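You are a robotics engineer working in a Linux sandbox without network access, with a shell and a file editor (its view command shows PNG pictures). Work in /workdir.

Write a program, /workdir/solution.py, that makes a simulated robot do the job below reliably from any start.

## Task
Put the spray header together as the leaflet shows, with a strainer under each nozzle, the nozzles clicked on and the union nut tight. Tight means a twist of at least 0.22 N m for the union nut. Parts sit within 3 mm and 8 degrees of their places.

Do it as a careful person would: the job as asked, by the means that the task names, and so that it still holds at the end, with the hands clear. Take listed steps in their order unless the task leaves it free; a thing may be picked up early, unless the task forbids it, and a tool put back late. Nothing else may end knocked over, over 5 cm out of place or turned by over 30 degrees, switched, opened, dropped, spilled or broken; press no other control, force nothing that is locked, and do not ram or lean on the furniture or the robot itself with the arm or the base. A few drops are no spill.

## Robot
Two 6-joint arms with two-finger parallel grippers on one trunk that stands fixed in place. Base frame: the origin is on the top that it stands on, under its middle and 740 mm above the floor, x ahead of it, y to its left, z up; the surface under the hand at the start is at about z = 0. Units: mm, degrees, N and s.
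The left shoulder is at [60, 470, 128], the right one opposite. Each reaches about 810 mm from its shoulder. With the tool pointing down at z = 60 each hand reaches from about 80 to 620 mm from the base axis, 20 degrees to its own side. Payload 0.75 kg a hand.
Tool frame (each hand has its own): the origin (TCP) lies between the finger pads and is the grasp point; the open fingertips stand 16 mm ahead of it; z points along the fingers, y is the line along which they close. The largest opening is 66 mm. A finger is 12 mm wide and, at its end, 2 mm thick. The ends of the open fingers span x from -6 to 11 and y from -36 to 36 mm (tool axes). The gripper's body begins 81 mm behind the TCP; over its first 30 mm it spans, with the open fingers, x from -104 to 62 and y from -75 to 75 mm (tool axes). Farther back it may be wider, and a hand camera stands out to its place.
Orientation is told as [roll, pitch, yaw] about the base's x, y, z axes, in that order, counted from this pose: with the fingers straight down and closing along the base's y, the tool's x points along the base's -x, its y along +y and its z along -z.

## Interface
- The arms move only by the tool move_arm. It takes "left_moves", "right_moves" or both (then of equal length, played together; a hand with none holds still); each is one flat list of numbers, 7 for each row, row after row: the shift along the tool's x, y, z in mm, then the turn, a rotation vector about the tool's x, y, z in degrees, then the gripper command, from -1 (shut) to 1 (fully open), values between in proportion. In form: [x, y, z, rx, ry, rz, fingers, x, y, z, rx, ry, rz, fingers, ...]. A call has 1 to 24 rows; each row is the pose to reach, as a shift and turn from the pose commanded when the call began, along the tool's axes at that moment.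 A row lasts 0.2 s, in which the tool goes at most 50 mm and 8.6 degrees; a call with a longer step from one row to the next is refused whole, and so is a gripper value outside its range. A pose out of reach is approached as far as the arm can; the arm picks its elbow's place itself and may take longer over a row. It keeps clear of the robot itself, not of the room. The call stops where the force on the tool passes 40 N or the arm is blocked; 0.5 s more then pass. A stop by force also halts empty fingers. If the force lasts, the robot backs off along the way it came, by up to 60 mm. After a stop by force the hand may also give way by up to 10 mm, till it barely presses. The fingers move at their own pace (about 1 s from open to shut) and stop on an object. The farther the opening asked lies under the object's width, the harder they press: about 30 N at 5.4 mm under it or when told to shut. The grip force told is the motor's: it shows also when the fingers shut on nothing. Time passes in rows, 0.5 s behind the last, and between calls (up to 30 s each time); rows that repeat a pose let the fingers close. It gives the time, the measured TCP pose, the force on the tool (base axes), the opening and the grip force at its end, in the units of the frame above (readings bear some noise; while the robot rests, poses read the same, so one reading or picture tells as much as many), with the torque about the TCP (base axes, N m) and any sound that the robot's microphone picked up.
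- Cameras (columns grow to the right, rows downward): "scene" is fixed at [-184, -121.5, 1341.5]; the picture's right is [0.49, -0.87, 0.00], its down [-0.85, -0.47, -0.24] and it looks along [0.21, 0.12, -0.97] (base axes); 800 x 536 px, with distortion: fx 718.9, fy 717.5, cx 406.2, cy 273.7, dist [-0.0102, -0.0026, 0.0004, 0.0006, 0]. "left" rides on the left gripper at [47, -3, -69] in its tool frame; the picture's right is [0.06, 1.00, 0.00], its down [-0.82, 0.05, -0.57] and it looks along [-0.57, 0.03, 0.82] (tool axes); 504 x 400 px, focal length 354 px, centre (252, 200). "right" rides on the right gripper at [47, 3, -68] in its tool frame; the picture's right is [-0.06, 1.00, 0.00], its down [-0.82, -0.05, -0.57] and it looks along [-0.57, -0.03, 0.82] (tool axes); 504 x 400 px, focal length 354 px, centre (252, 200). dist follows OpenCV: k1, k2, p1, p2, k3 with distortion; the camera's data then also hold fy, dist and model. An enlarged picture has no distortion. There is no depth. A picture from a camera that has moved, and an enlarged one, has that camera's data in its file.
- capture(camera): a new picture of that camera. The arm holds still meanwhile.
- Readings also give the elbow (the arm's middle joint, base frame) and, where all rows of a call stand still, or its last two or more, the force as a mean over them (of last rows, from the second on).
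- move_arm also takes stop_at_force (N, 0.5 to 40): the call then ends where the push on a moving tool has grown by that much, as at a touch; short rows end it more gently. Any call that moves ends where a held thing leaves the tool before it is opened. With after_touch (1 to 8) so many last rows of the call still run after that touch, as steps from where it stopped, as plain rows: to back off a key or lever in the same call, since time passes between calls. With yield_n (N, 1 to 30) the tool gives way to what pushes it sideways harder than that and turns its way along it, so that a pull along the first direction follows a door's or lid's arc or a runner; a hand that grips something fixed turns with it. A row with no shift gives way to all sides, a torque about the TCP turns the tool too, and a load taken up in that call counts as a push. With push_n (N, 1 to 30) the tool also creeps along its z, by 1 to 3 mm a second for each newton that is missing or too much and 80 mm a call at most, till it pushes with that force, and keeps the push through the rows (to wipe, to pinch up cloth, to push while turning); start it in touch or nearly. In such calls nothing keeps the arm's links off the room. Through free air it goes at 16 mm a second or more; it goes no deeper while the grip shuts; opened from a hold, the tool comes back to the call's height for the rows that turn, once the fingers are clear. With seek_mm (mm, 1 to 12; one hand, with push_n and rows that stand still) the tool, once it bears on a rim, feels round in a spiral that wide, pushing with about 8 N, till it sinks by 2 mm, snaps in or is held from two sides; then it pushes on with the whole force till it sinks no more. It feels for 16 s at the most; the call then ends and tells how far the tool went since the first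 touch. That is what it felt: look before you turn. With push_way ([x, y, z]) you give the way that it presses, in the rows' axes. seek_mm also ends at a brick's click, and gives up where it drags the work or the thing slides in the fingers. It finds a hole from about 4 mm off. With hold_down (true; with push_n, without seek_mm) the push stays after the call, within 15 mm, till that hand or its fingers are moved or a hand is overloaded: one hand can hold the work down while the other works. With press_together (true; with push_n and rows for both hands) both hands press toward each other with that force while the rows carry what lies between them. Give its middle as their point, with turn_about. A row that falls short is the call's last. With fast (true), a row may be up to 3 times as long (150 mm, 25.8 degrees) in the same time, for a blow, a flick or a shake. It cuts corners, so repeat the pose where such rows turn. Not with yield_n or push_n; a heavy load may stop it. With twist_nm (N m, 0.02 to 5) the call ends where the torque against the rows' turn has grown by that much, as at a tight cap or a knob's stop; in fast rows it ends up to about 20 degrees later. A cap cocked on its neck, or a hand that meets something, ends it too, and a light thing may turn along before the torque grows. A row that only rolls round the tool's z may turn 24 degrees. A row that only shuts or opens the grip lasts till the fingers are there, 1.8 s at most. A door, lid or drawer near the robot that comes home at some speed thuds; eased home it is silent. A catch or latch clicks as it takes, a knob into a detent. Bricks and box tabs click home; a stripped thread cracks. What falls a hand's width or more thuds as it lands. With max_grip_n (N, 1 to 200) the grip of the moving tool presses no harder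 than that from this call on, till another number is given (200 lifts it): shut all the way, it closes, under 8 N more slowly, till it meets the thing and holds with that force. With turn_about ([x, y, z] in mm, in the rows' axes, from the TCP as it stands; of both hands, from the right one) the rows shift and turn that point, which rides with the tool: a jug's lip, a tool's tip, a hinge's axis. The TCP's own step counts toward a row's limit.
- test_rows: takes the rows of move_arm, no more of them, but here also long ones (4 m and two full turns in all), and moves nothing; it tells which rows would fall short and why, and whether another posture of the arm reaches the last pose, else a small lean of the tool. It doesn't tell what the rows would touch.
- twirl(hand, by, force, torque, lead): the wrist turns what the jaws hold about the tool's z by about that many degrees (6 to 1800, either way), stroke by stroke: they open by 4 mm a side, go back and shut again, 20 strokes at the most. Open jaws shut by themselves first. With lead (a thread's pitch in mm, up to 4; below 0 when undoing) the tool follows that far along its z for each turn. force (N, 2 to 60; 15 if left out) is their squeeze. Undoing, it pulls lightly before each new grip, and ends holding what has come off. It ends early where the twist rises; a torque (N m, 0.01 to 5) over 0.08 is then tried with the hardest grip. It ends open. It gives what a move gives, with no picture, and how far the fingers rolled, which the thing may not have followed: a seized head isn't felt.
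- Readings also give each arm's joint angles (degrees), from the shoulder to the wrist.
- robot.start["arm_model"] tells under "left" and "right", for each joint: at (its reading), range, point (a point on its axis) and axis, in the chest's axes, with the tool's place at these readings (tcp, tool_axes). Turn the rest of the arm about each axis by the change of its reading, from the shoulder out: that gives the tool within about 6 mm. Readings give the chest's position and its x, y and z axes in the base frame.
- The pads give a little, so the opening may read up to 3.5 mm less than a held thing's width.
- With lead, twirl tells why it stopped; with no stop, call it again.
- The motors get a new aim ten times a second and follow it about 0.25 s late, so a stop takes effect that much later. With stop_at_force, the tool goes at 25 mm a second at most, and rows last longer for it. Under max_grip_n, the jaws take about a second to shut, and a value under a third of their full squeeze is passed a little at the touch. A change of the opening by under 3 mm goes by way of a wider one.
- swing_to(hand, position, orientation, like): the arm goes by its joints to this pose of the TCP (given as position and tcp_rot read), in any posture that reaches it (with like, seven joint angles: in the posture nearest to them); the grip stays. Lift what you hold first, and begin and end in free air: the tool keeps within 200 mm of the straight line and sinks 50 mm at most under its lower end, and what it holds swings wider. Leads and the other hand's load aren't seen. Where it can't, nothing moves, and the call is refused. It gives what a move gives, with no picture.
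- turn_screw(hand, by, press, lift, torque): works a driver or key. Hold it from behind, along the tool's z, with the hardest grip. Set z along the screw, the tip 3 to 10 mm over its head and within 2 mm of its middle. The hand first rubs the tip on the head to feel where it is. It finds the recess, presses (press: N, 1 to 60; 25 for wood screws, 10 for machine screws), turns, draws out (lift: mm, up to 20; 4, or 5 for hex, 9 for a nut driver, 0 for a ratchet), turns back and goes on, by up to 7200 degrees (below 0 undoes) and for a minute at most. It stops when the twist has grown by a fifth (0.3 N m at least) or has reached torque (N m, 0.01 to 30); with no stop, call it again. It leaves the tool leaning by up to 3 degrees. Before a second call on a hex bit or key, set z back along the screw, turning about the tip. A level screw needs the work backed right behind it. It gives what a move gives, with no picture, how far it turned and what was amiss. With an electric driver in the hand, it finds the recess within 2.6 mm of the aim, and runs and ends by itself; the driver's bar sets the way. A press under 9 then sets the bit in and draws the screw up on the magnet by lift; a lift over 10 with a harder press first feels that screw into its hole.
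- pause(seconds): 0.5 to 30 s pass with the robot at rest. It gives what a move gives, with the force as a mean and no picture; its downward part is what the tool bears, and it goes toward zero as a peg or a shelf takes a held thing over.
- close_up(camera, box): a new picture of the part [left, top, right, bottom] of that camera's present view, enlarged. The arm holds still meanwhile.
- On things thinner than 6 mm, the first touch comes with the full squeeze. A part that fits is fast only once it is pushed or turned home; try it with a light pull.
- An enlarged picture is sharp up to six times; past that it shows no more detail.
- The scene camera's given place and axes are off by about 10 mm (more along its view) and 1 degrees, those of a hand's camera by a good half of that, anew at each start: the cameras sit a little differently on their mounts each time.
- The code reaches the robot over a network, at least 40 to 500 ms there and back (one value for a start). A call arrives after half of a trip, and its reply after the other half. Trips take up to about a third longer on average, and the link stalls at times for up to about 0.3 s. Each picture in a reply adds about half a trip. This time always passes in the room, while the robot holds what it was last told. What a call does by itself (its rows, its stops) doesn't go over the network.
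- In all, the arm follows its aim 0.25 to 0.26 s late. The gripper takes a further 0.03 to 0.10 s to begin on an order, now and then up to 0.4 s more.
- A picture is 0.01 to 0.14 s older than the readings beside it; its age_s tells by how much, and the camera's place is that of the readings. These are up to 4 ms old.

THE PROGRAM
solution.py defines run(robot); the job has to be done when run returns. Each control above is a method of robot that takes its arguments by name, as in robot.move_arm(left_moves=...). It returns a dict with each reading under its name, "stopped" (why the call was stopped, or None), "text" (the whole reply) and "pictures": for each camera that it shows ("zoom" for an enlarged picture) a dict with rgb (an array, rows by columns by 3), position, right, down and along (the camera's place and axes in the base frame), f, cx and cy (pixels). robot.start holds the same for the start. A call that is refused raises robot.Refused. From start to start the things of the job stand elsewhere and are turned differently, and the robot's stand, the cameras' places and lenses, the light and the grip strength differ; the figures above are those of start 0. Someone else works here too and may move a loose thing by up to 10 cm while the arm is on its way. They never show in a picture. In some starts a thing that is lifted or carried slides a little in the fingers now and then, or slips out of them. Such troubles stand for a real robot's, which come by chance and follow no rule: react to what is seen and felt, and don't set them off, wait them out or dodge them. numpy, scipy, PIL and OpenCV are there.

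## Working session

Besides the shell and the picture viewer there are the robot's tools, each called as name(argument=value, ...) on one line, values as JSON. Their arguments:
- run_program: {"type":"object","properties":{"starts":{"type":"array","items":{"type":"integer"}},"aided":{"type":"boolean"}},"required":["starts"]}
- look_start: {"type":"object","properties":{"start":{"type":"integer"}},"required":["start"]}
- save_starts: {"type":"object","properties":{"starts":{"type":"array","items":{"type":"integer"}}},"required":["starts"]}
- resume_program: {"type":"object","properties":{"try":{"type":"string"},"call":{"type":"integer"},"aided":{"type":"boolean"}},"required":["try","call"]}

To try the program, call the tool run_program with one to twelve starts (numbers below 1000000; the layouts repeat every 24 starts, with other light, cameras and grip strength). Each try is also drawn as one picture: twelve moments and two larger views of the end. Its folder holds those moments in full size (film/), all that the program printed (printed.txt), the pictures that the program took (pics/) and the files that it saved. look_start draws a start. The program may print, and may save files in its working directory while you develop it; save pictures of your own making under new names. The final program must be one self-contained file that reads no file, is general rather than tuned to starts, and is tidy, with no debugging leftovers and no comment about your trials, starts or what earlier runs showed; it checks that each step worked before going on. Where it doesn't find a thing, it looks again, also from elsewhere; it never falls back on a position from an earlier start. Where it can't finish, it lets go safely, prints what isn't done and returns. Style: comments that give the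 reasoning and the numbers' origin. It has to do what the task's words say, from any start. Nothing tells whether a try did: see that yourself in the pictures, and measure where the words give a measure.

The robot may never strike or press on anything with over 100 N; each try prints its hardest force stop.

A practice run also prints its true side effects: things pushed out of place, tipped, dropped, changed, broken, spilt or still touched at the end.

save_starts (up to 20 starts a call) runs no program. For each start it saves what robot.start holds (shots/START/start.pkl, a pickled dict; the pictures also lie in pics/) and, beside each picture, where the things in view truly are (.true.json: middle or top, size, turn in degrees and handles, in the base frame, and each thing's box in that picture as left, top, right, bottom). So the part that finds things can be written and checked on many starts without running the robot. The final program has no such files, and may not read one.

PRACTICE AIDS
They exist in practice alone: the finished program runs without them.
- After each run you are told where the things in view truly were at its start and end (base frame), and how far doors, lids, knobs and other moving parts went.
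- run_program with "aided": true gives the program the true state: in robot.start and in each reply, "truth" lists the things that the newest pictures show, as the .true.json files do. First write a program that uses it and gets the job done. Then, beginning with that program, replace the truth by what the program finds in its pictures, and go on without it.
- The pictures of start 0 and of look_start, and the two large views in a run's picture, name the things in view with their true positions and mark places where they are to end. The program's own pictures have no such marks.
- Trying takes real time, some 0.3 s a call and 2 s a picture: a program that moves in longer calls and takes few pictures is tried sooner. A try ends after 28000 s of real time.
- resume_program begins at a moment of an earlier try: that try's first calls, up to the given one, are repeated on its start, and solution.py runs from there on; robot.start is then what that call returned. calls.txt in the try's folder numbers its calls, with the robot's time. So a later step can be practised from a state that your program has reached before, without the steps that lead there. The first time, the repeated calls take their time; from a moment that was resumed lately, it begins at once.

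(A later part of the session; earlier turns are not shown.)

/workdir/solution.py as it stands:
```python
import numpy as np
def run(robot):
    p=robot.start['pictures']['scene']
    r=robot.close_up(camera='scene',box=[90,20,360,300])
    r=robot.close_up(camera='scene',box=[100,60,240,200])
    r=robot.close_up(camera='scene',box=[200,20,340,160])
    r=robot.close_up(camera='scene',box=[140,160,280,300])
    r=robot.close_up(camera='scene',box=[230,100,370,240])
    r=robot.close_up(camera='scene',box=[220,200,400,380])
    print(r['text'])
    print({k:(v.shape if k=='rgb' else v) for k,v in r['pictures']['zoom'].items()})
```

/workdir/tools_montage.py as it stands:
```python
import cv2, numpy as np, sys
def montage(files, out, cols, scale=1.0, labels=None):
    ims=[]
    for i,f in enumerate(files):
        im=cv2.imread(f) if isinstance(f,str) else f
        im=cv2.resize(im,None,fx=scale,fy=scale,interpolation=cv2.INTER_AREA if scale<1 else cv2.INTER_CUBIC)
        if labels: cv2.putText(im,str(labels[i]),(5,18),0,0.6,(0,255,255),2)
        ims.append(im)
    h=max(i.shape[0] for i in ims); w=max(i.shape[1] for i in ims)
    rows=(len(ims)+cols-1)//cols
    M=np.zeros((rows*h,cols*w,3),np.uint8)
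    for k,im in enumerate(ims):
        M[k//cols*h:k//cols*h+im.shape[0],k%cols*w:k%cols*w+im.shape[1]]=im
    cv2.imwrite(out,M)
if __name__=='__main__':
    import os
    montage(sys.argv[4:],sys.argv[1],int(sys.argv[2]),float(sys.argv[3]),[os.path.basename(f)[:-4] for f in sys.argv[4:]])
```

View /workdir/tmp/m0.png

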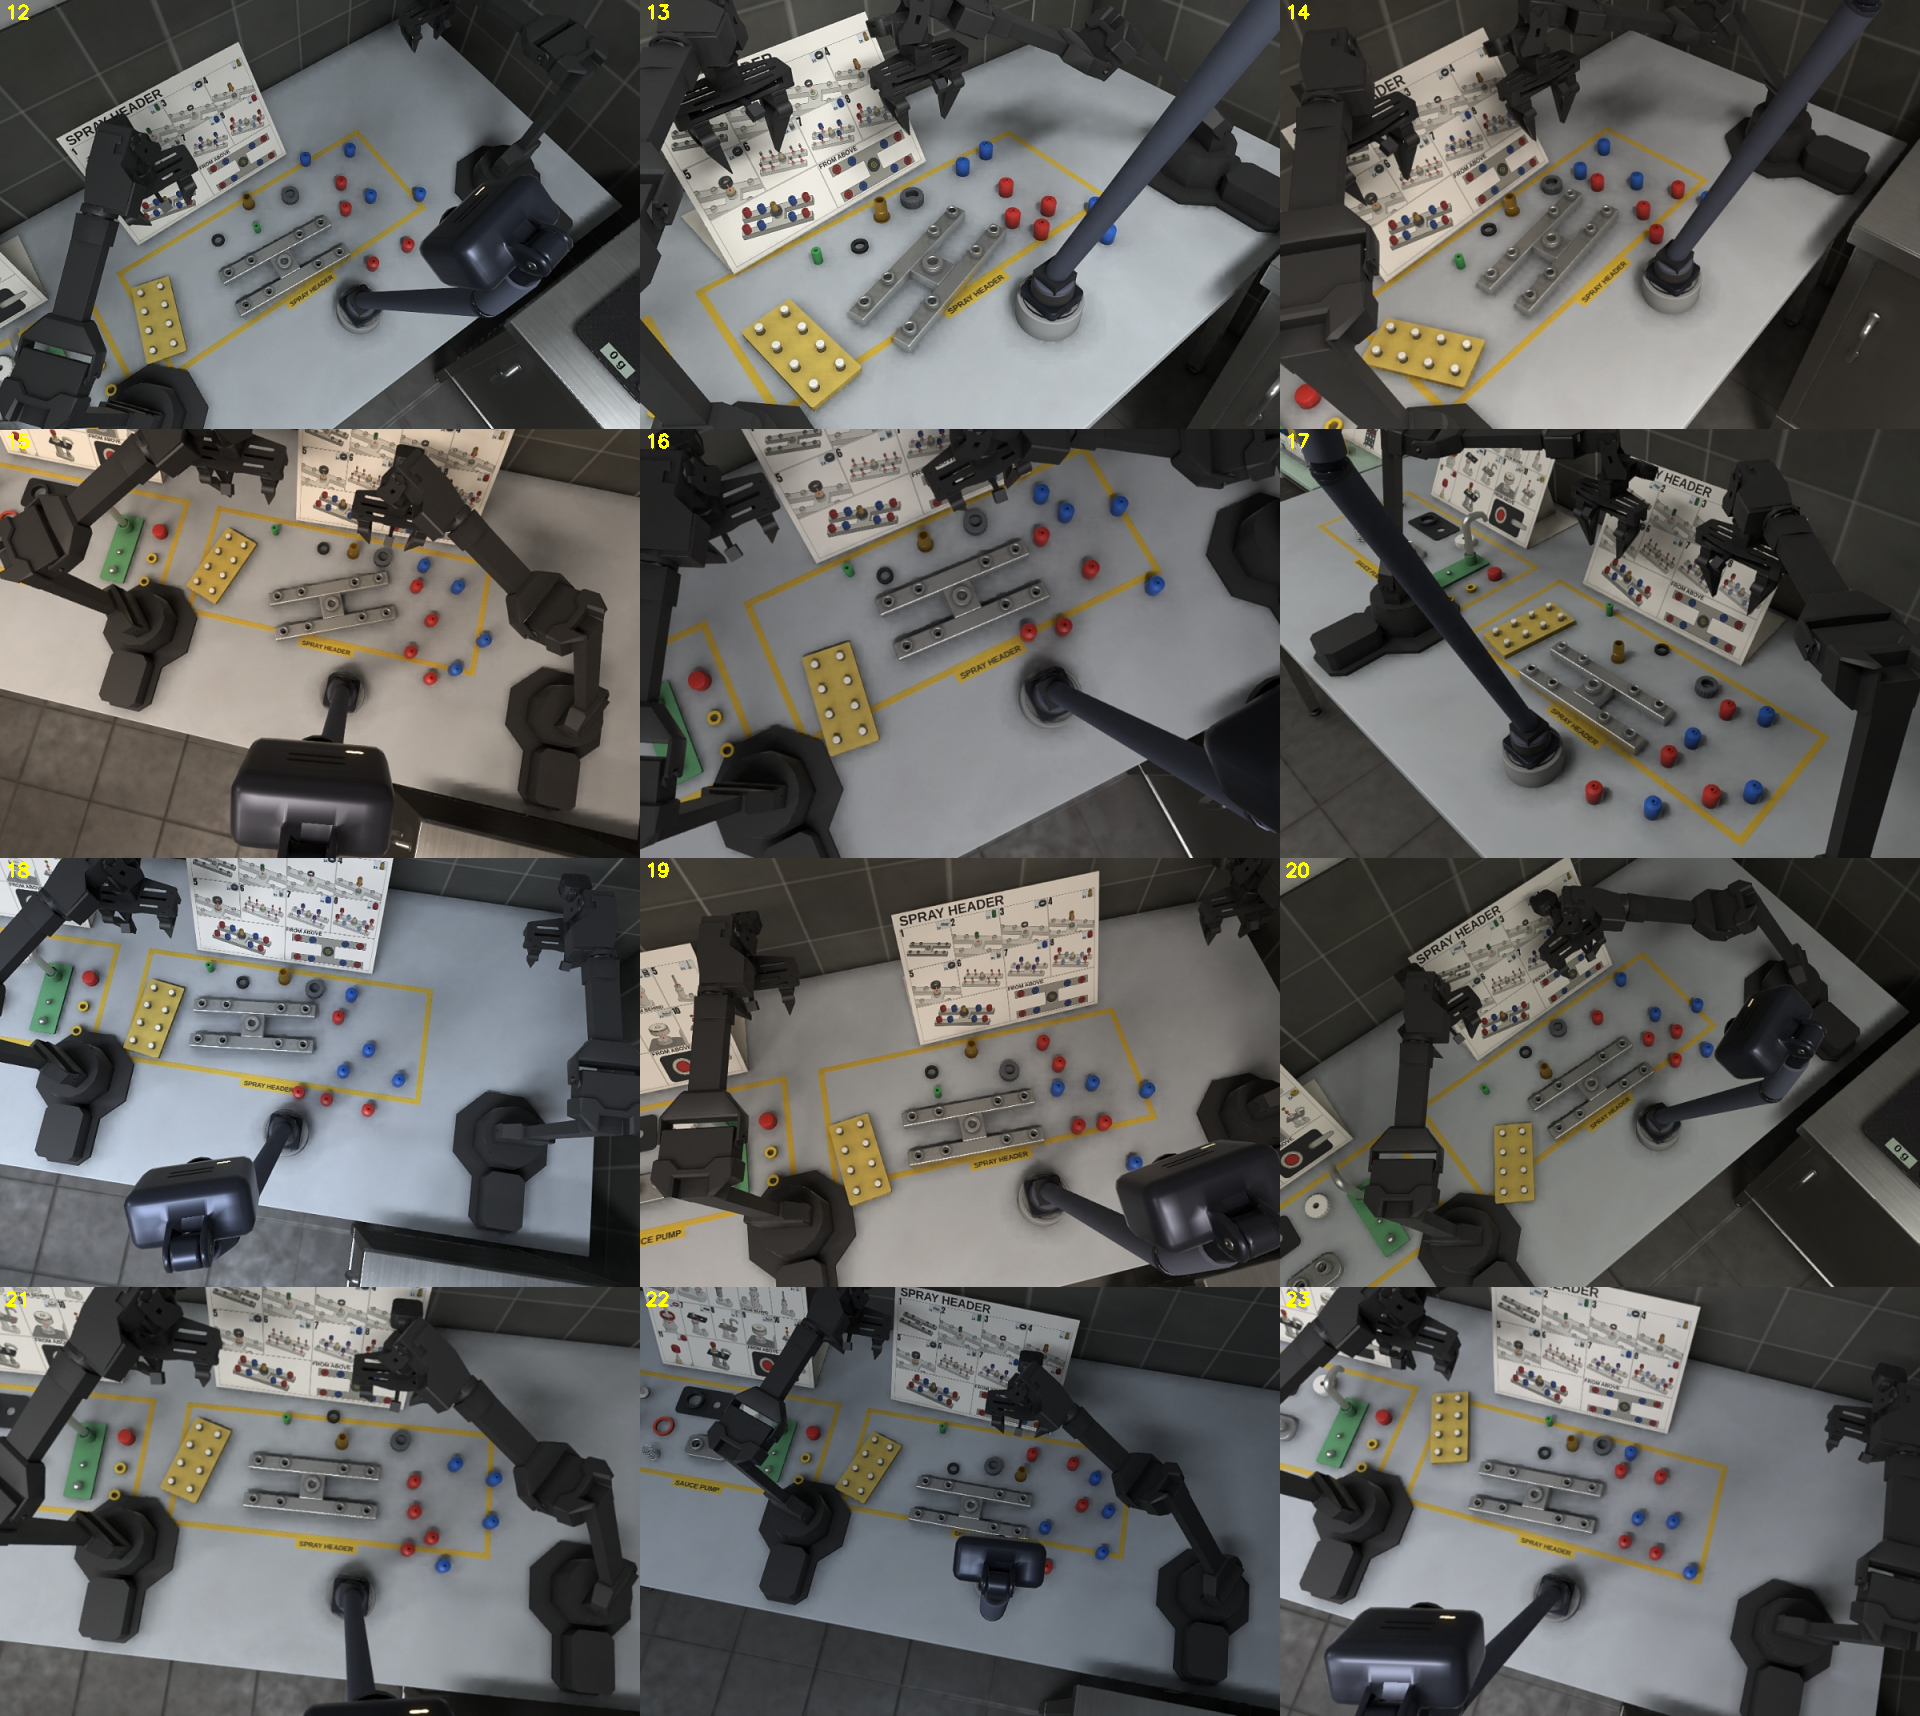

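run_program(starts=[4], aided=true)

```text
start 4: the program ran to its end; ended at 1 s after 6 calls; force stops 0; side effects: none; picture: runs/004_start4/film.png
truly, at the start (base frame, mm): spray header middle [193.0, -113.0, 20.0], turned -67.0 degrees; jet strainer middle [78.0, 152.0, 16.0], turned 117.0 degrees; jet strainer middle [118.0, 171.0, 16.0], turned 117.0 degrees; jet strainer middle [157.0, 191.0, 16.0], turned 117.0 degrees; jet strainer middle [196.0, 211.0, 16.0], turned 117.0 degrees; jet strainer middle [98.0, 112.0, 16.0], turned 117.0 degrees; jet strainer middle [138.0, 132.0, 16.0], turned 117.0 degrees; jet strainer middle [177.0, 152.0, 16.0], turned 117.0 degrees; jet strainer middle [216.0, 172.0, 16.0], turned 117.0 degrees; flow restrictor middle [354.0, -29.0, 14.0], turned 75.0 degrees; sealing washer middle [339.0, -83.0, 4.0], turned 104.0 degrees; hose tail middle [340.0, -150.0, 22.0], turned 83.0 degrees; red nozzle middle [144.0, -300.0, 17.0], turned 79.0 degrees; blue nozzle middle [213.0, -387.0, 17.0], turned 91.0 degrees; blue nozzle middle [82.0, -338.0, 17.0], turned 119.0 degrees; red nozzle middle [230.0, -328.0, 17.0], turned 91.0 degrees
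truly, at the end (base frame, mm): spray header middle [193.0, -113.0, 20.0], turned -67.0 degrees; jet strainer middle [78.0, 152.0, 16.0], turned 117.0 degrees; jet strainer middle [118.0, 171.0, 16.0], turned 117.0 degrees; jet strainer middle [157.0, 191.0, 16.0], turned 117.0 degrees; jet strainer middle [196.0, 211.0, 16.0], turned 117.0 degrees; jet strainer middle [98.0, 112.0, 16.0], turned 117.0 degrees; jet strainer middle [138.0, 132.0, 16.0], turned 117.0 degrees; jet strainer middle [177.0, 152.0, 16.0], turned 117.0 degrees; jet strainer middle [216.0, 172.0, 16.0], turned 117.0 degrees; flow restrictor middle [354.0, -29.0, 14.0], turned 75.0 degrees; sealing washer middle [339.0, -83.0, 4.0], turned 104.0 degrees; hose tail middle [340.0, -150.0, 22.0], turned 83.0 degrees; red nozzle middle [144.0, -300.0, 17.0], turned 79.0 degrees; blue nozzle middle [213.0, -387.0, 17.0], turned 91.0 degrees; blue nozzle middle [82.0, -338.0, 17.0], turned 119.0 degrees; red nozzle middle [230.0, -328.0, 17.0], turned 91.0 degrees
2.98 times; it has an f, cx and cy of its own
{'position': array([-281.3,  456.8,  986.3]), 'right': array([-0.8472, -0.5313,  0.    ]), 'down': array([-0.41  ,  0.6538, -0.6359]), 'along': array([ 0.3378, -0.5388, -0.7717]), 'f': 2140.8, 'cx': 686.8, 'cy': 220.1, 'age_s': 0.081, 'rgb': (538, 800, 3)}
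```

```bash
cd /workdir; ls -R runs/004_start4; cat runs/004_start4/calls.txt; python3 tools_montage.py tmp/m0.png 3 0.8 runs/004_start4/pics/*zoom.png
```

```text
runs/004_start4:
calls.txt
film
film.png
pics
printed.txt
solution.py

runs/004_start4/film:
00_0s.png
01_0s.png
02_0s.png
03_0s.png
04_0s.png
05_0s.png
06_1s.png
07_1s.png
08_1s.png
09_1s.png
10_1s.png
11_1s.png

runs/004_start4/pics:
000_left.json
000_left.png
000_right.json
000_right.png
000_scene.json
000_scene.png
001_zoom.json
001_zoom.png
002_zoom.json
002_zoom.png
003_zoom.json
003_zoom.png
004_zoom.json
004_zoom.png
005_zoom.json
005_zoom.png
006_zoom.json
006_zoom.png
1 0.1 s close_up
2 0.3 s close_up
3 0.6 s close_up
4 0.7 s close_up
5 0.9 s close_up
6 1.1 s close_up
```

View /workdir/tmp/m0.png

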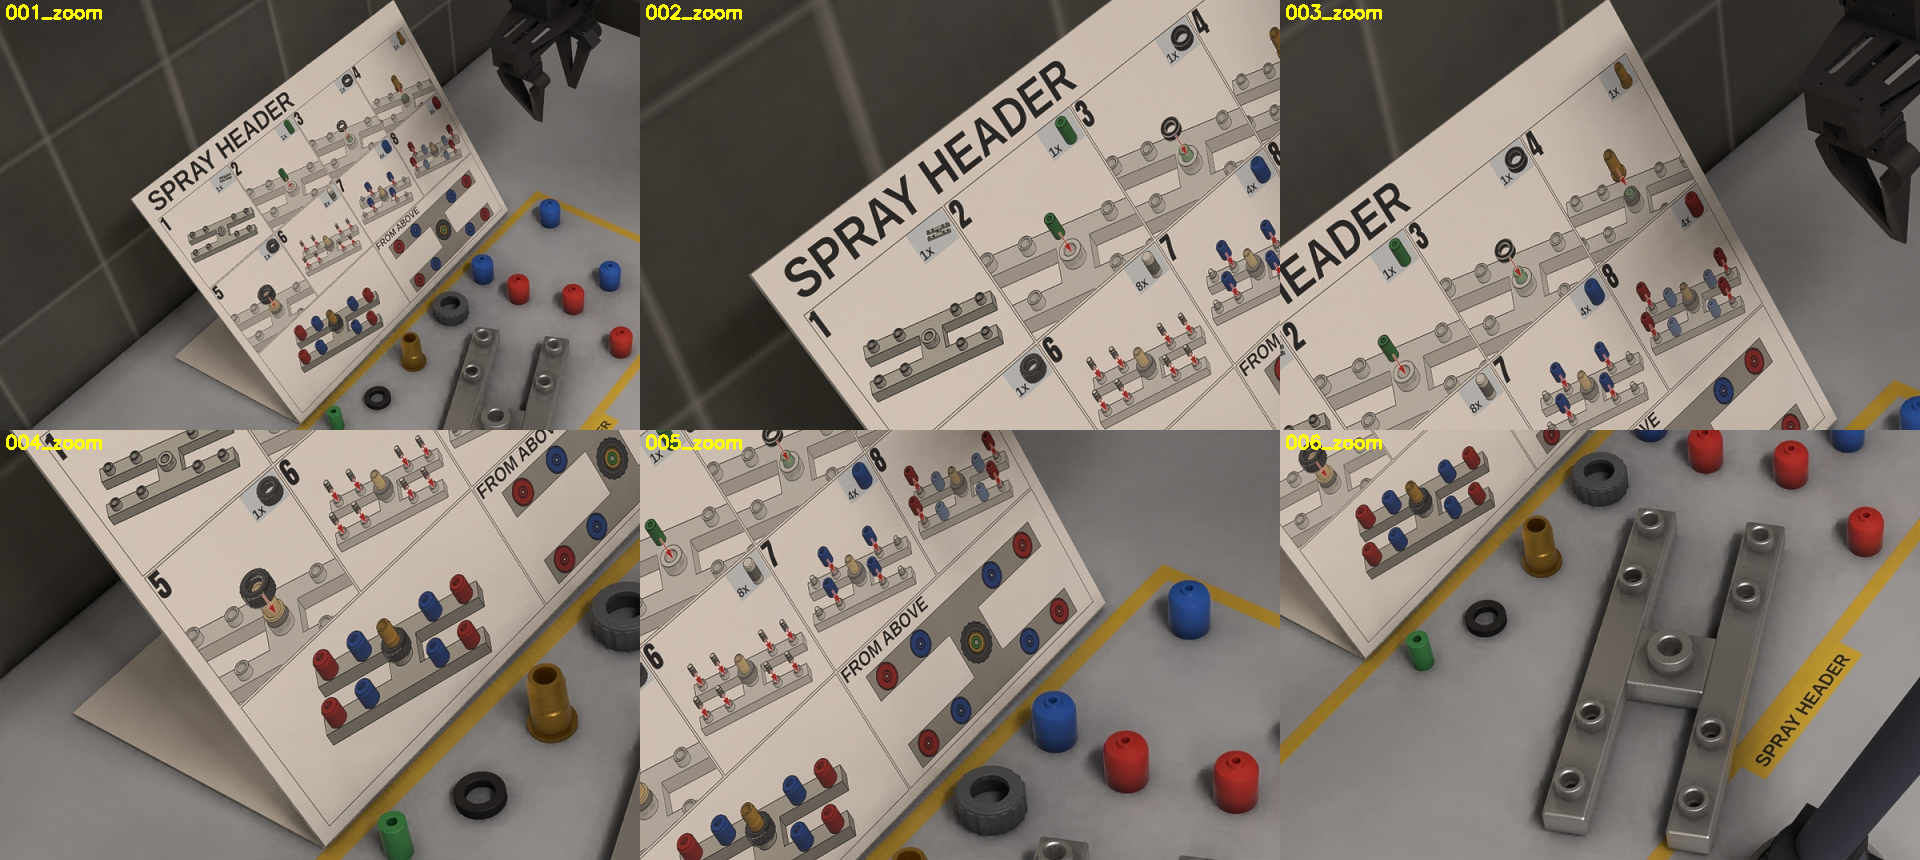

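```bash
cd /workdir; mkdir -p dev; cat > dev/lib0.py <<'E'
import numpy as np, cv2, pickle, time
from scipy.spatial.transform import Rotation as Rot
R0=np.diag([-1.,1.,-1.])
def rpy(r): return Rot.from_euler('xyz',r,degrees=True).as_matrix()@R0
def rotvec(R): return Rot.from_matrix(R).as_rotvec(degrees=True)
class Bot:
    def __init__(s,robot):
        s.r=robot; s.last=dict(robot.start); s.log=[]; s.grip={'left':1.,'right':1.}; s.n=0
        s.log.append(('start',{}, {k:v for k,v in robot.start.items() if k!='pictures'}))
    def call(s,name,**k):
        o=getattr(s.r,name)(**k); s.n+=1
        s.last.update(o)
        d={a:b for a,b in o.items() if a!='pictures'}
        d['pictures']={c:{a:b for a,b in p.items() if a!='rgb'} for c,p in o.get('pictures',{}).items()}
        s.log.append((name,k,d))
        return o
    def save(s): pickle.dump(s.log,open('log.pkl','wb'))
    def pos(s,h): return np.array(s.last[h+'_position'])
    def rot(s,h): return rpy(s.last[h+'_tcp_rot'])
    def rel(s,h,d,dR=None,speed=40,grip=None,hold=0,**k):
        R=s.rot(h); t=R.T@np.array(d,float)
        w=np.zeros(3) if dR is None else R.T@np.array(dR,float)
        if grip is not None: s.grip[h]=grip
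        n=int(max(1,np.ceil(np.linalg.norm(t)/speed),np.ceil(np.linalg.norm(w)/8)))
        assert n+hold<=24,n
        rows=[]
        for i in list(range(1,n+1))+[n]*hold: rows+=list(t*i/n)+list(w*i/n)+[s.grip[h]]
        return s.call('move_arm',**{h+'_moves':[float(x) for x in rows]},**k)
    def go(s,h,p,r=(0,0,0),it=1,**k):
        R=rpy(r) if np.shape(r)==(3,) else r
        for i in range(it):
            o=s.rel(h,np.array(p)-s.pos(h),rotvec(R@s.rot(h).T),**k)
        return o
    def show(s,h,tag=''):
        L=s.last
        print(s.n,tag,L['time'],L[h+'_position'],L[h+'_tcp_rot'],'F',L[h+'_wrist_force'],'M',L[h+'_moment'],'w',L[h+'_gripper_width'],L[h+'_finger_force'],L.get('stopped'))
E
cat > dev/e1.py <<'E'
def run(robot):
    b=Bot(robot)
    print([m for m in dir(robot) if not m.startswith('_')])
    h='right'
    o=b.go(h,[230,-60,200]); b.show(h); print(o['text']); print(o.keys(), o['pictures'].keys())
    o=b.go(h,[130,30,200],it=2); b.show(h)
    o=b.call('capture',camera=h); print(o['text']); print(o.keys()); print(o.get('truth'))
    b.call('close_up',camera=h,box=[0,0,504,400])
    b.go(h,[190,30,120],it=2); b.show(h)
    b.call('capture',camera=h)
    b.call('close_up',camera=h,box=[126,0,378,200])
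    for ax in range(3):
        for sg in (1,-1):
            for i in range(8):
                d=np.zeros(3); d[ax]=sg
                b.rel(h,d); b.show(h,f'{d}')
    h='left'
    b.go('right',[250,-250,200])
    b.go(h,[200,200,200],it=2); b.show(h)
    b.go(h,[140,300,100],it=2); b.show(h)
    b.call('capture',camera=h)
    b.call('close_up',camera=h,box=[126,0,378,200])
    b.go(h,[300,150,100],it=2); b.show(h)
    b.call('capture',camera=h)
    b.call('close_up',camera=h,box=[126,0,378,200])
    o=b.call('test_rows',left_moves=[100,-400,0,0,0,0,1]); print(o)
    b.save()
E
cat dev/lib0.py dev/e1.py > solution.py
```

```text
(no output)
```

run_program(starts=[0], aided=true)

```text
start 0: the program ran to its end; ended at 52 s after 69 calls; force stops 0; side effects: none; picture: runs/005_start0/film.png
truly, at the start (base frame, mm): spray header middle [203.0, 62.0, 20.0], turned -108.0 degrees; jet strainer middle [61.0, 302.0, 16.0], turned 111.0 degrees; jet strainer middle [103.0, 318.0, 16.0], turned 111.0 degrees; jet strainer middle [144.0, 333.0, 16.0], turned 111.0 degrees; jet strainer middle [185.0, 349.0, 16.0], turned 111.0 degrees; jet strainer middle [77.0, 261.0, 16.0], turned 111.0 degrees; jet strainer middle [118.0, 277.0, 16.0], turned 111.0 degrees; jet strainer middle [159.0, 292.0, 16.0], turned 111.0 degrees; jet strainer middle [200.0, 308.0, 16.0], turned 111.0 degrees; flow restrictor middle [337.0, 173.0, 14.0], turned 127.0 degrees; sealing washer middle [336.0, 129.0, 4.0], turned 87.0 degrees; hose tail middle [352.0, 63.0, 22.0], turned 94.0 degrees; red nozzle middle [148.0, -133.0, 17.0], turned 99.0 degrees; blue nozzle middle [88.0, -191.0, 17.0], turned 85.0 degrees; blue nozzle middle [33.0, -217.0, 17.0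], turned 105.0 degrees; red nozzle middle [223.0, -139.0, 17.0], turned 76.0 degrees
truly, at the end (base frame, mm): spray header middle [203.0, 62.0, 20.0], turned -108.0 degrees; jet strainer middle [61.0, 302.0, 16.0], turned 111.0 degrees; jet strainer middle [103.0, 318.0, 16.0], turned 111.0 degrees; jet strainer middle [144.0, 333.0, 16.0], turned 111.0 degrees; jet strainer middle [185.0, 349.0, 16.0], turned 111.0 degrees; jet strainer middle [77.0, 261.0, 16.0], turned 111.0 degrees; jet strainer middle [118.0, 277.0, 16.0], turned 111.0 degrees; jet strainer middle [159.0, 292.0, 16.0], turned 111.0 degrees; jet strainer middle [200.0, 308.0, 16.0], turned 111.0 degrees; flow restrictor middle [337.0, 173.0, 14.0], turned 127.0 degrees; sealing washer middle [336.0, 129.0, 4.0], turned 87.0 degrees; hose tail middle [352.0, 63.0, 22.0], turned 94.0 degrees; red nozzle middle [148.0, -133.0, 17.0], turned 99.0 degrees; blue nozzle middle [88.0, -191.0, 17.0], turned 85.0 degrees; blue nozzle middle [33.0, -217.0, 17.0], turned 105.0 degrees; red nozzle middle [223.0, -139.0, 17.0], turned 76.0 degrees
ow 1 (row 1: the arm is stretched; short by 179.0 mm and 0.0 degrees; no clear posture reaches the last pose from here)', 'left hand would fall short': 'row 1 (row 1: the arm is stretched; short by 179.0 mm and 0.0 degrees; no clear posture reaches the last pose from here)', 'truth': [{'name': 'spray header', 'centre': [203.0, 62.0, 20.0], 'size': [280.0, 114.0, 40.0], 'yaw': -108.0, 'tilt': 0, 'foot_top_z': [0.0, 40.0]}, {'name': 'jet strainer', 'centre': [61.0, 302.0, 16.0], 'size': [12.0, 12.0, 24.0], 'yaw': 111.0, 'tilt': 0, 'foot_top_z': [4.0, 28.0]}, {'name': 'jet strainer', 'centre': [103.0, 318.0, 16.0], 'size': [12.0, 12.0, 24.0], 'yaw': 111.0, 'tilt':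 0, 'foot_top_z': [4.0, 28.0]}, {'name': 'jet strainer', 'centre': [144.0, 333.0, 16.0], 'size': [12.0, 12.0, 24.0], 'yaw': 111.0, 'tilt': 0, 'foot_top_z': [4.0, 28.0]}, {'name': 'jet strainer', 'centre': [185.0, 349.0, 16.0], 'size': [12.0, 12.0, 24.0], 'yaw': 111.0, 'tilt': 0, 'foot_top_z': [4.0, 28.0]}, {'name': 'jet strainer', 'centre': [77.0, 261.0, 16.0], 'size': [12.0, 12.0, 24.0], 'yaw': 111.0, 'tilt': 0, 'foot_top_z': [4.0, 28.0]}, {'name': 'jet strainer', 'centre': [118.0, 277.0, 16.0], 'size': [12.0, 12.0, 24.0], 'yaw': 111.0, 'tilt': 0, 'foot_top_z': [4.0, 28.0]}, {'name': 'jet strainer', 'centre': [159.0, 292.0, 16.0], 'size': [12.0, 12.0, 24.0], 'yaw': 111.0, 'tilt': 0, 'foot_top_z': [4.0, 28.0]}, {'name': 'jet strainer', 'centre': [200.0, 308.0, 16.0], 'size': [12.0, 12.0, 24.0], 'yaw': 111.0, 'tilt': 0, 'foot_top_z': [4.0, 28.0]}, {'name': 'flow restrictor', 'centre': [337.0, 173.0, 14.0], 'size': [16.0, 16.0, 28.0], 'yaw': 127.0, 'tilt': 0, 'foot_top_z': [0.0, 28.0]}, {'name': 'sealing washer', 'centre': [336.0, 129.0, 4.0], 'size': [30.0, 30.0, 8.0], 'yaw': 87.0, 'tilt': 0, 'foot_top_z': [0.0, 8.0]}, {'name': 'hose tail', 'centre': [352.0, 63.0, 22.0], 'size': [30.0, 30.0, 43.0], 'yaw': 94.0, 'tilt': 0, 'foot_top_z': [0.0, 43.0]}, {'name': 'red nozzle', 'centre': [148.0, -133.0, 17.0], 'size': [28.0, 28.0, 33.0], 'yaw': 99.0, 'tilt': 0, 'foot_top_z': [0.0, 33.0]}, {'name': 'blue nozzle', 'centre': [88.0, -191.0, 17.0], 'size': [28.0, 28.0, 33.0], 'yaw': 85.0, 'tilt': 0, 'foot_top_z': [0.0, 33.0]}, {'name': 'blue nozzle', 'centre': [33.0, -217.0, 17.0], 'size': [28.0, 28.0, 33.0], 'yaw': 105.0, 'tilt': 0, 'foot_top_z': [0.0, 33.0]}, {'name': 'red nozzle', 'centre': [223.0, -139.0, 17.0], 'size': [28.0, 28.0, 33.0], 'yaw': 76.0, 'tilt': 0, 'foot_top_z': [0.0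, 33.0]}], 'pictures': {}}
```

```bash
cd /workdir; d=$(ls -d runs/* | tail -1); ls $d $d/pics; cat $d/printed.txt
```

```text
runs/005_start0:
calls.txt
film
film.png
log.pkl
pics
printed.txt
solution.py

runs/005_start0/pics:
000_left.json
000_left.png
000_right.json
000_right.png
000_scene.json
000_scene.png
004_right.json
004_right.png
005_zoom.json
005_zoom.png
009_right.json
009_right.png
010_zoom.json
010_zoom.png
071_left.json
071_left.png
072_zoom.json
072_zoom.png
076_left.json
076_left.png
077_zoom.json
077_zoom.png
['Refused', 'start']
1  1.0 [230.8, -57.9, 196.4] [-0.7, 0.3, 0.0] F [3.5, 9.9, 2.6] M [-0.12, 0.13, 0.02] w 66.2 0.0 None
time: 1.0
left_position: [299.5, 292.4, 279.3]
left_tcp_rot: [0.4, 0.4, -0.1]
left_wrist_force: [3.1, -2.4, 3.3]
left_moment: [0.1, 0.19, -0.03]
left_gripper_width: 66.4
left_finger_force: 0.0
left_joint angles: [36.6, -10.6, 0.0, 91.9, -0.1, 99.2, 36.5]
left_elbow: [64.5, 470.3, 434.3]
right_position: [230.8, -57.9, 196.4]
right_tcp_rot: [-0.7, 0.3, 0.0]
right_wrist_force: [3.5, 9.9, 2.6]
right_moment: [-0.12, 0.13, 0.02]
right_gripper_width: 66.2
right_finger_force: 0.0
right_joint angles: [67.5, 17.9, 0.0, 71.9, 0.0, 91.0, 67.4]
right_elbow: [118.5, -333.5, 394.6]
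right joints allow a turn about the tool's z of: [100.0, -240.0]
chest position: [-0.1, 0.0, 128.1]
chest axes: [[1.0, 0.0, 0.0], [0.0, 1.0, 0.0], [0.0, 0.0, 1.0]]
dict_keys(['stopped', 'text', 'time', 'left_position', 'left_tcp_rot', 'left_wrist_force', 'left_moment', 'left_gripper_width', 'left_finger_force', 'left_joint angles', 'left_elbow', 'right_position', 'right_tcp_rot', 'right_wrist_force', 'right_moment', 'right_gripper_width', 'right_finger_force', 'right_joint angles', 'right_elbow', "right joints allow a turn about the tool's z of", 'chest position', 'chest axes', 'truth', 'pictures']) dict_keys([])
3  3.3 [129.6, 30.2, 200.6] [0.1, -0.5, 0.1] F [-2.1, -13.4, -5.7] M [0.23, -0.06, -0.05] w 66.2 0.1 None
taken
dict_keys(['stopped', 'text', 'taken', 'truth', 'pictures'])
[{'name': 'spray header', 'centre': [203.0, 62.0, 20.0], 'size': [280.0, 114.0, 40.0], 'yaw': -108.0, 'tilt': 0, 'foot_top_z': [0.0, 40.0]}, {'name': 'jet strainer', 'centre': [61.0, 302.0, 16.0], 'size': [12.0, 12.0, 24.0], 'yaw': 111.0, 'tilt': 0, 'foot_top_z': [4.0, 28.0]}, {'name': 'jet strainer', 'centre': [103.0, 318.0, 16.0], 'size': [12.0, 12.0, 24.0], 'yaw': 111.0, 'tilt': 0, 'foot_top_z': [4.0, 28.0]}, {'name': 'jet strainer', 'centre': [144.0, 333.0, 16.0], 'size': [12.0, 12.0, 24.0], 'yaw': 111.0, 'tilt': 0, 'foot_top_z': [4.0, 28.0]}, {'name': 'jet strainer', 'centre': [185.0, 349.0, 16.0], 'size': [12.0, 12.0, 24.0], 'yaw': 111.0, 'tilt': 0, 'foot_top_z': [4.0, 28.0]}, {'name': 'jet strainer', 'centre': [77.0, 261.0, 16.0], 'size': [12.0, 12.0, 24.0], 'yaw': 111.0, 'tilt': 0, 'foot_top_z': [4.0, 28.0]}, {'name': 'jet strainer', 'centre': [118.0, 277.0, 16.0], 'size': [12.0, 12.0, 24.0], 'yaw': 111.0, 'tilt': 0, 'foot_top_z': [4.0, 28.0]}, {'name': 'jet strainer', 'centre': [159.0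, 292.0, 16.0], 'size': [12.0, 12.0, 24.0], 'yaw': 111.0, 'tilt': 0, 'foot_top_z': [4.0, 28.0]}, {'name': 'jet strainer', 'centre': [200.0, 308.0, 16.0], 'size': [12.0, 12.0, 24.0], 'yaw': 111.0, 'tilt': 0, 'foot_top_z': [4.0, 28.0]}, {'name': 'flow restrictor', 'centre': [337.0, 173.0, 14.0], 'size': [16.0, 16.0, 28.0], 'yaw': 127.0, 'tilt': 0, 'foot_top_z': [0.0, 28.0]}, {'name': 'sealing washer', 'centre': [336.0, 129.0, 4.0], 'size': [30.0, 30.0, 8.0], 'yaw': 87.0, 'tilt': 0, 'foot_top_z': [0.0, 8.0]}, {'name': 'hose tail', 'centre': [352.0, 63.0, 22.0], 'size': [30.0, 30.0, 43.0], 'yaw': 94.0, 'tilt': 0, 'foot_top_z': [0.0, 43.0]}, {'name': 'red nozzle', 'centre': [148.0, -133.0, 17.0], 'size': [28.0, 28.0, 33.0], 'yaw': 99.0, 'tilt': 0, 'foot_top_z': [0.0, 33.0]}, {'name': 'blue nozzle', 'centre': [88.0, -191.0, 17.0], 'size': [28.0, 28.0, 33.0], 'yaw': 85.0, 'tilt': 0, 'foot_top_z': [0.0, 33.0]}, {'name': 'blue nozzle', 'centre': [33.0, -217.0, 17.0], 'size': [28.0, 28.0, 33.0], 'yaw': 105.0, 'tilt': 0, 'foot_top_z': [0.0, 33.0]}, {'name': 'red nozzle', 'centre': [223.0, -139.0, 17.0], 'size': [28.0, 28.0, 33.0], 'yaw': 76.0, 'tilt': 0, 'foot_top_z': [0.0, 33.0]}]
7  5.4 [189.5, 30.3, 119.8] [-0.2, 0.3, -0.1] F [0.3, 1.4, 3.5] M [-0.22, 0.06, -0.01] w 66.2 0.1 None
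10 [1. 0. 0.] 6.4 [189.3, 30.0, 119.2] [-0.2, 0.3, 0.0] F [-0.6, -1.7, 0.9] M [-0.08, -0.02, -0.02] w 66.2 0.1 None
11 [1. 0. 0.] 7.2 [190.7, 29.6, 119.0] [-0.2, 0.3, 0.0] F [-0.1, 0.4, 3.3] M [-0.2, -0.02, -0.02] w 66.2 0.1 None
12 [1. 0. 0.] 8.0 [192.1, 29.3, 118.8] [-0.3, 0.3, 0.1] F [0.2, 0.7, 2.8] M [-0.2, 0.04, 0.01] w 66.2 0.1 None
13 [1. 0. 0.] 8.7 [192.3, 29.2, 117.7] [-0.4, 0.4, 0.1] F [-0.7, -2.8, 1.7] M [-0.13, -0.01, -0.03] w 66.2 0.1 None
14 [1. 0. 0.] 9.5 [192.7, 29.1, 117.6] [-0.4, 0.4, 0.1] F [-1.1, -5.5, 0.0] M [0.02, -0.03, -0.02] w 66.2 0.2 None
15 [1. 0. 0.] 10.3 [194.0, 28.7, 116.2] [-0.5, 0.4, 0.1] F [-1.9, -10.1, -0.7] M [0.18, -0.05, -0.02] w 66.2 0.0 None
16 [1. 0. 0.] 11.0 [195.3, 28.5, 116.2] [-0.5, 0.4, 0.1] F [-1.9, -8.7, -1.4] M [0.08, -0.05, -0.04] w 66.2 0.1 None
17 [1. 0. 0.] 11.8 [196.7, 28.1, 116.3] [-0.5, 0.4, 0.1] F [-2.7, -8.1, -0.7] M [0.12, -0.05, -0.02] w 66.2 0.1 None
18 [-1.  0.  0.] 12.6 [196.7, 28.1, 116.3] [-0.5, 0.4, 0.1] F [-2.6, -9.1, -0.5] M [0.06, -0.02, 0.0] w 66.2 0.1 None
19 [-1.  0.  0.] 13.3 [196.8, 28.2, 116.2] [-0.5, 0.4, 0.1] F [-2.6, -8.6, -0.9] M [0.1, -0.05, 0.0] w 66.2 0.1 None
20 [-1.  0.  0.] 14.1 [196.7, 28.2, 116.2] [-0.5, 0.4, 0.1] F [-3.6, -8.5, -1.0] M [0.12, -0.06, 0.02] w 66.2 0.2 None
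21 [-1.  0.  0.] 14.9 [196.1, 28.3, 115.9] [-0.5, 0.4, 0.1] F [0.1, -2.7, 1.0] M [-0.04, 0.03, 0.04] w 66.2 0.1 None
22 [-1.  0.  0.] 15.6 [194.7, 28.8, 115.9] [-0.5, 0.4, 0.1] F [1.5, 3.4, 2.1] M [-0.16, 0.03, 0.01] w 66.2 0.0 None
23 [-1.  0.  0.] 16.4 [193.8, 28.5, 115.4] [-0.7, 0.4, 0.1] F [1.9, 6.2, 2.3] M [-0.12, 0.01, 0.04] w 66.2 0.1 None
24 [-1.  0.  0.] 17.2 [192.1, 29.0, 115.1] [-0.7, 0.4, 0.1] F [2.0, 4.3, 3.2] M [-0.24, 0.02, 0.02] w 66.2 0.1 None
25 [-1.  0.  0.] 17.9 [192.0, 28.9, 115.0] [-0.7, 0.4, 0.1] F [2.3, 5.1, 2.7] M [-0.22, 0.04, 0.01] w 66.2 0.1 None
26 [0. 1. 0.] 18.7 [191.2, 29.1, 114.9] [-0.7, 0.4, 0.1] F [0.8, 1.1, 0.7] M [-0.17, 0.01, 0.03] w 66.2 0.1 None
27 [0. 1. 0.] 19.5 [191.7, 30.1, 115.8] [-0.6, 0.4, 0.1] F [-3.2, -12.0, -2.0] M [0.22, -0.09, 0.03] w 66.2 0.1 None
28 [0. 1. 0.] 20.2 [191.4, 30.6, 115.7] [-0.6, 0.4, 0.1] F [-3.1, -12.5, -2.0] M [0.23, -0.07, -0.02] w 66.2 0.1 None
29 [0. 1. 0.] 21.0 [191.1, 32.0, 115.5] [-0.6, 0.4, 0.1] F [-2.8, -13.4, -3.9] M [0.24, -0.1, 0.02] w 66.2 0.0 None
30 [0. 1. 0.] 21.8 [191.1, 32.0, 115.5] [-0.6, 0.4, 0.1] F [-3.6, -11.7, -2.7] M [0.19, -0.06, 0.03] w 66.2 0.1 None
31 [0. 1. 0.] 22.5 [191.4, 33.3, 115.1] [-0.6, 0.4, 0.1] F [-3.1, -13.5, -2.5] M [0.24, -0.08, -0.01] w 66.2 0.1 None
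32 [0. 1. 0.] 23.3 [191.1, 34.2, 115.1] [-0.6, 0.4, 0.1] F [-2.9, -12.2, -1.5] M [0.24, -0.1, 0.02] w 66.2 0.0 None
33 [0. 1. 0.] 24.1 [191.4, 35.7, 115.4] [-0.5, 0.4, 0.1] F [-3.6, -14.3, -3.2] M [0.24, -0.1, -0.02] w 66.2 0.0 None
34 [ 0. -1.  0.] 24.8 [191.4, 35.7, 115.4] [-0.5, 0.4, 0.1] F [-0.3, 0.1, 2.0] M [0.0, -0.02, 0.03] w 66.2 0.2 None
35 [ 0. -1.  0.] 25.6 [191.3, 35.6, 115.1] [-0.6, 0.4, 0.1] F [1.8, 6.5, 2.6] M [-0.19, 0.0, 0.03] w 66.2 0.1 None
36 [ 0. -1.  0.] 26.4 [191.3, 35.5, 115.0] [-0.6, 0.4, 0.1] F [1.5, 5.6, 2.5] M [-0.15, 0.04, 0.02] w 66.2 0.0 None
37 [ 0. -1.  0.] 27.1 [190.7, 33.3, 110.2] [-1.2, 0.6, 0.1] F [3.3, 11.3, 2.1] M [-0.28, 0.08, -0.01] w 66.2 0.0 None
38 [ 0. -1.  0.] 27.9 [190.3, 32.3, 109.1] [-1.4, 0.6, 0.1] F [3.9, 11.7, 1.9] M [-0.26, 0.04, 0.03] w 66.2 0.0 None
39 [ 0. -1.  0.] 28.7 [190.3, 31.7, 107.7] [-1.5, 0.7, 0.1] F [3.9, 13.2, 1.6] M [-0.26, 0.05, 0.04] w 66.2 0.1 None
40 [ 0. -1.  0.] 29.4 [190.0, 30.8, 105.2] [-1.8, 0.7, 0.1] F [4.5, 16.1, 2.1] M [-0.26, 0.05, -0.03] w 66.2 0.0 None
41 [ 0. -1.  0.] 30.2 [189.7, 29.4, 104.3] [-1.9, 0.8, 0.1] F [4.2, 15.9, 0.8] M [-0.22, 0.08, 0.01] w 66.2 0.0 None
42 [0. 0. 1.] 31.0 [189.7, 29.2, 104.4] [-1.9, 0.8, 0.1] F [1.9, 7.2, -1.6] M [0.06, -0.04, -0.03] w 66.2 0.1 None
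43 [0. 0. 1.] 31.7 [189.7, 29.2, 104.6] [-1.9, 0.8, 0.1] F [1.0, 3.8, -3.4] M [0.26, -0.09, -0.01] w 66.2 0.0 None
44 [0. 0. 1.] 32.5 [189.4, 28.3, 105.0] [-2.0, 0.8, 0.1] F [0.4, 2.6, -3.8] M [0.27, -0.06, -0.01] w 66.2 0.1 None
45 [0. 0. 1.] 33.3 [189.4, 28.2, 105.4] [-2.0, 0.8, 0.1] F [0.1, 0.9, -4.7] M [0.24, -0.04, 0.0] w 66.2 0.0 None
46 [0. 0. 1.] 34.0 [189.2, 28.1, 106.2] [-2.1, 0.8, 0.1] F [0.8, 0.2, -4.3] M [0.23, -0.09, 0.02] w 66.2 0.0 None
47 [0. 0. 1.] 34.8 [189.2, 27.9, 106.6] [-2.1, 0.8, 0.1] F [1.0, 1.4, -4.8] M [0.27, -0.08, -0.04] w 66.2 0.0 None
48 [0. 0. 1.] 35.6 [189.4, 27.9, 107.9] [-2.1, 0.8, 0.1] F [0.4, 1.4, -5.8] M [0.26, -0.08, 0.02] w 66.2 0.0 None
49 [0. 0. 1.] 36.3 [189.4, 27.9, 108.4] [-2.1, 0.8, 0.1] F [0.2, 0.2, -4.9] M [0.26, -0.07, 0.01] w 66.2 0.0 None
50 [ 0.  0. -1.] 37.1 [189.1, 28.0, 108.8] [-2.1, 0.8, 0.1] F [0.5, 2.7, -3.4] M [0.12, -0.02, 0.01] w 66.2 0.0 None
51 [ 0.  0. -1.] 37.9 [189.2, 28.1, 109.1] [-2.0, 0.8, 0.1] F [0.6, 3.9, -3.3] M [-0.04, -0.02, -0.01] w 66.2 0.2 None
52 [ 0.  0. -1.] 38.6 [189.2, 28.3, 109.3] [-2.0, 0.8, 0.1] F [2.5, 7.1, -1.2] M [-0.25, 0.05, -0.05] w 66.2 0.1 None
53 [ 0.  0. -1.] 39.4 [189.6, 28.8, 109.6] [-1.8, 0.8, 0.1] F [1.7, 7.0, -0.9] M [-0.26, 0.08, -0.01] w 66.2 0.1 None
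54 [ 0.  0. -1.] 40.2 [189.6, 29.0, 108.5] [-1.7, 0.7, 0.0] F [3.7, 14.3, 1.0] M [-0.28, 0.05, 0.05] w 66.2 0.0 None
55 [ 0.  0. -1.] 41.0 [189.6, 29.1, 108.6] [-1.7, 0.7, 0.0] F [2.4, 9.0, 0.8] M [-0.24, 0.05, 0.0] w 66.2 0.0 None
56 [ 0.  0. -1.] 41.7 [189.7, 29.5, 108.6] [-1.6, 0.7, 0.0] F [3.6, 10.3, 1.3] M [-0.25, 0.06, -0.02] w 66.2 0.1 None
57 [ 0.  0. -1.] 42.5 [189.9, 29.5, 107.4] [-1.5, 0.7, 0.0] F [3.7, 12.1, 2.4] M [-0.24, 0.02, -0.04] w 66.2 0.0 None
60  46.8 [200.3, 199.7, 199.5] [0.0, -0.2, 0.0] F [1.1, -1.4, 2.7] M [0.16, 0.11, -0.01] w 66.4 0.0 None
62  48.9 [138.8, 300.6, 98.3] [0.0, 0.2, 0.0] F [1.0, -3.6, 1.2] M [0.22, -0.01, 0.01] w 66.4 0.1 None
66  51.7 [301.5, 149.3, 100.7] [0.1, 0.1, 0.1] F [-4.3, 6.7, -2.1] M [-0.19, -0.06, 0.02] w 66.4 0.0 None
{'stopped': None, 'text': 'left hand would fall short: row 1 (row 1: the arm is stretched; short by 179.0 mm and 0.0 degrees; no clear posture reaches the last pose from here)', 'left hand would fall short': 'row 1 (row 1: the arm is stretched; short by 179.0 mm and 0.0 degrees; no clear posture reaches the last pose from here)', 'truth': [{'name': 'spray header', 'centre': [203.0, 62.0, 20.0], 'size': [280.0, 114.0, 40.0], 'yaw': -108.0, 'tilt': 0, 'foot_top_z': [0.0, 40.0]}, {'name': 'jet strainer', 'centre': [61.0, 302.0, 16.0], 'size': [12.0, 12.0, 24.0], 'yaw': 111.0, 'tilt': 0, 'foot_top_z': [4.0, 28.0]}, {'name': 'jet strainer', 'centre': [103.0, 318.0, 16.0], 'size': [12.0, 12.0, 24.0], 'yaw': 111.0, 'tilt': 0, 'foot_top_z': [4.0, 28.0]}, {'name': 'jet strainer', 'centre': [144.0, 333.0, 16.0], 'size': [12.0, 12.0, 24.0], 'yaw': 111.0, 'tilt': 0, 'foot_top_z': [4.0, 28.0]}, {'name': 'jet strainer', 'centre': [185.0, 349.0, 16.0], 'size': [12.0, 12.0, 24.0], 'yaw': 111.0, 'tilt': 0, 'foot_top_z':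 [4.0, 28.0]}, {'name': 'jet strainer', 'centre': [77.0, 261.0, 16.0], 'size': [12.0, 12.0, 24.0], 'yaw': 111.0, 'tilt': 0, 'foot_top_z': [4.0, 28.0]}, {'name': 'jet strainer', 'centre': [118.0, 277.0, 16.0], 'size': [12.0, 12.0, 24.0], 'yaw': 111.0, 'tilt': 0, 'foot_top_z': [4.0, 28.0]}, {'name': 'jet strainer', 'centre': [159.0, 292.0, 16.0], 'size': [12.0, 12.0, 24.0], 'yaw': 111.0, 'tilt': 0, 'foot_top_z': [4.0, 28.0]}, {'name': 'jet strainer', 'centre': [200.0, 308.0, 16.0], 'size': [12.0, 12.0, 24.0], 'yaw': 111.0, 'tilt': 0, 'foot_top_z': [4.0, 28.0]}, {'name': 'flow restrictor', 'centre': [337.0, 173.0, 14.0], 'size': [16.0, 16.0, 28.0], 'yaw': 127.0, 'tilt': 0, 'foot_top_z': [0.0, 28.0]}, {'name': 'sealing washer', 'centre': [336.0, 129.0, 4.0], 'size': [30.0, 30.0, 8.0], 'yaw': 87.0, 'tilt': 0, 'foot_top_z': [0.0, 8.0]}, {'name': 'hose tail', 'centre': [352.0, 63.0, 22.0], 'size': [30.0, 30.0, 43.0], 'yaw': 94.0, 'tilt': 0, 'foot_top_z': [0.0, 43.0]}, {'name': 'red nozzle', 'centre': [148.0, -133.0, 17.0], 'size': [28.0, 28.0, 33.0], 'yaw': 99.0, 'tilt': 0, 'foot_top_z': [0.0, 33.0]}, {'name': 'blue nozzle', 'centre': [88.0, -191.0, 17.0], 'size': [28.0, 28.0, 33.0], 'yaw': 85.0, 'tilt': 0, 'foot_top_z': [0.0, 33.0]}, {'name': 'blue nozzle', 'centre': [33.0, -217.0, 17.0], 'size': [28.0, 28.0, 33.0], 'yaw': 105.0, 'tilt': 0, 'foot_top_z': [0.0, 33.0]}, {'name': 'red nozzle', 'centre': [223.0, -139.0, 17.0], 'size': [28.0, 28.0, 33.0], 'yaw': 76.0, 'tilt': 0, 'foot_top_z': [0.0, 33.0]}], 'pictures': {}}
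```

```bash
cd /workdir; d=runs/005_start0; python3 -c "
from tools_montage import *
import glob
fs=sorted(glob.glob('$d/pics/*.png'))[3:]
ims=[cv2.resize(cv2.imread(f),(504,400)) for f in fs]
print([cv2.imread(f).shape for f in fs])
montage(ims,'tmp/m0.png',4,1.0,[f.split('/')[-1] for f in fs])"; cat $d/pics/010_zoom.json $d/pics/009_right.json; cat $d/calls.txt | head -12
```

```text
[(400, 504, 3), (400, 504, 3), (400, 504, 3), (400, 504, 3), (400, 504, 3), (400, 504, 3), (400, 504, 3), (400, 504, 3)]
{"position": [142.5, 32.7, 187.7], "right": [0.0615, 0.9981, -0.0036], "down": [0.8186, -0.0484, 0.5722], "along": [0.571, -0.0382, -0.8201], "f": 707.5, "cx": 252.0, "cy": 400.0, "age_s": 0.09}{"position": [142.5, 32.7, 187.8], "right": [0.0615, 0.9981, -0.0034], "down": [0.8186, -0.0484, 0.5723], "along": [0.571, -0.038, -0.8201], "f": 353.8, "cx": 252.0, "cy": 200.0, "age_s": 0.113}1 1.0 s move_arm
2 2.5 s move_arm
3 3.3 s move_arm
4 3.3 s capture
5 3.5 s close_up
6 4.7 s move_arm
7 5.4 s move_arm
8 5.5 s capture
9 5.6 s close_up
10 6.4 s move_arm
11 7.2 s move_arm
12 8.0 s move_arm
```

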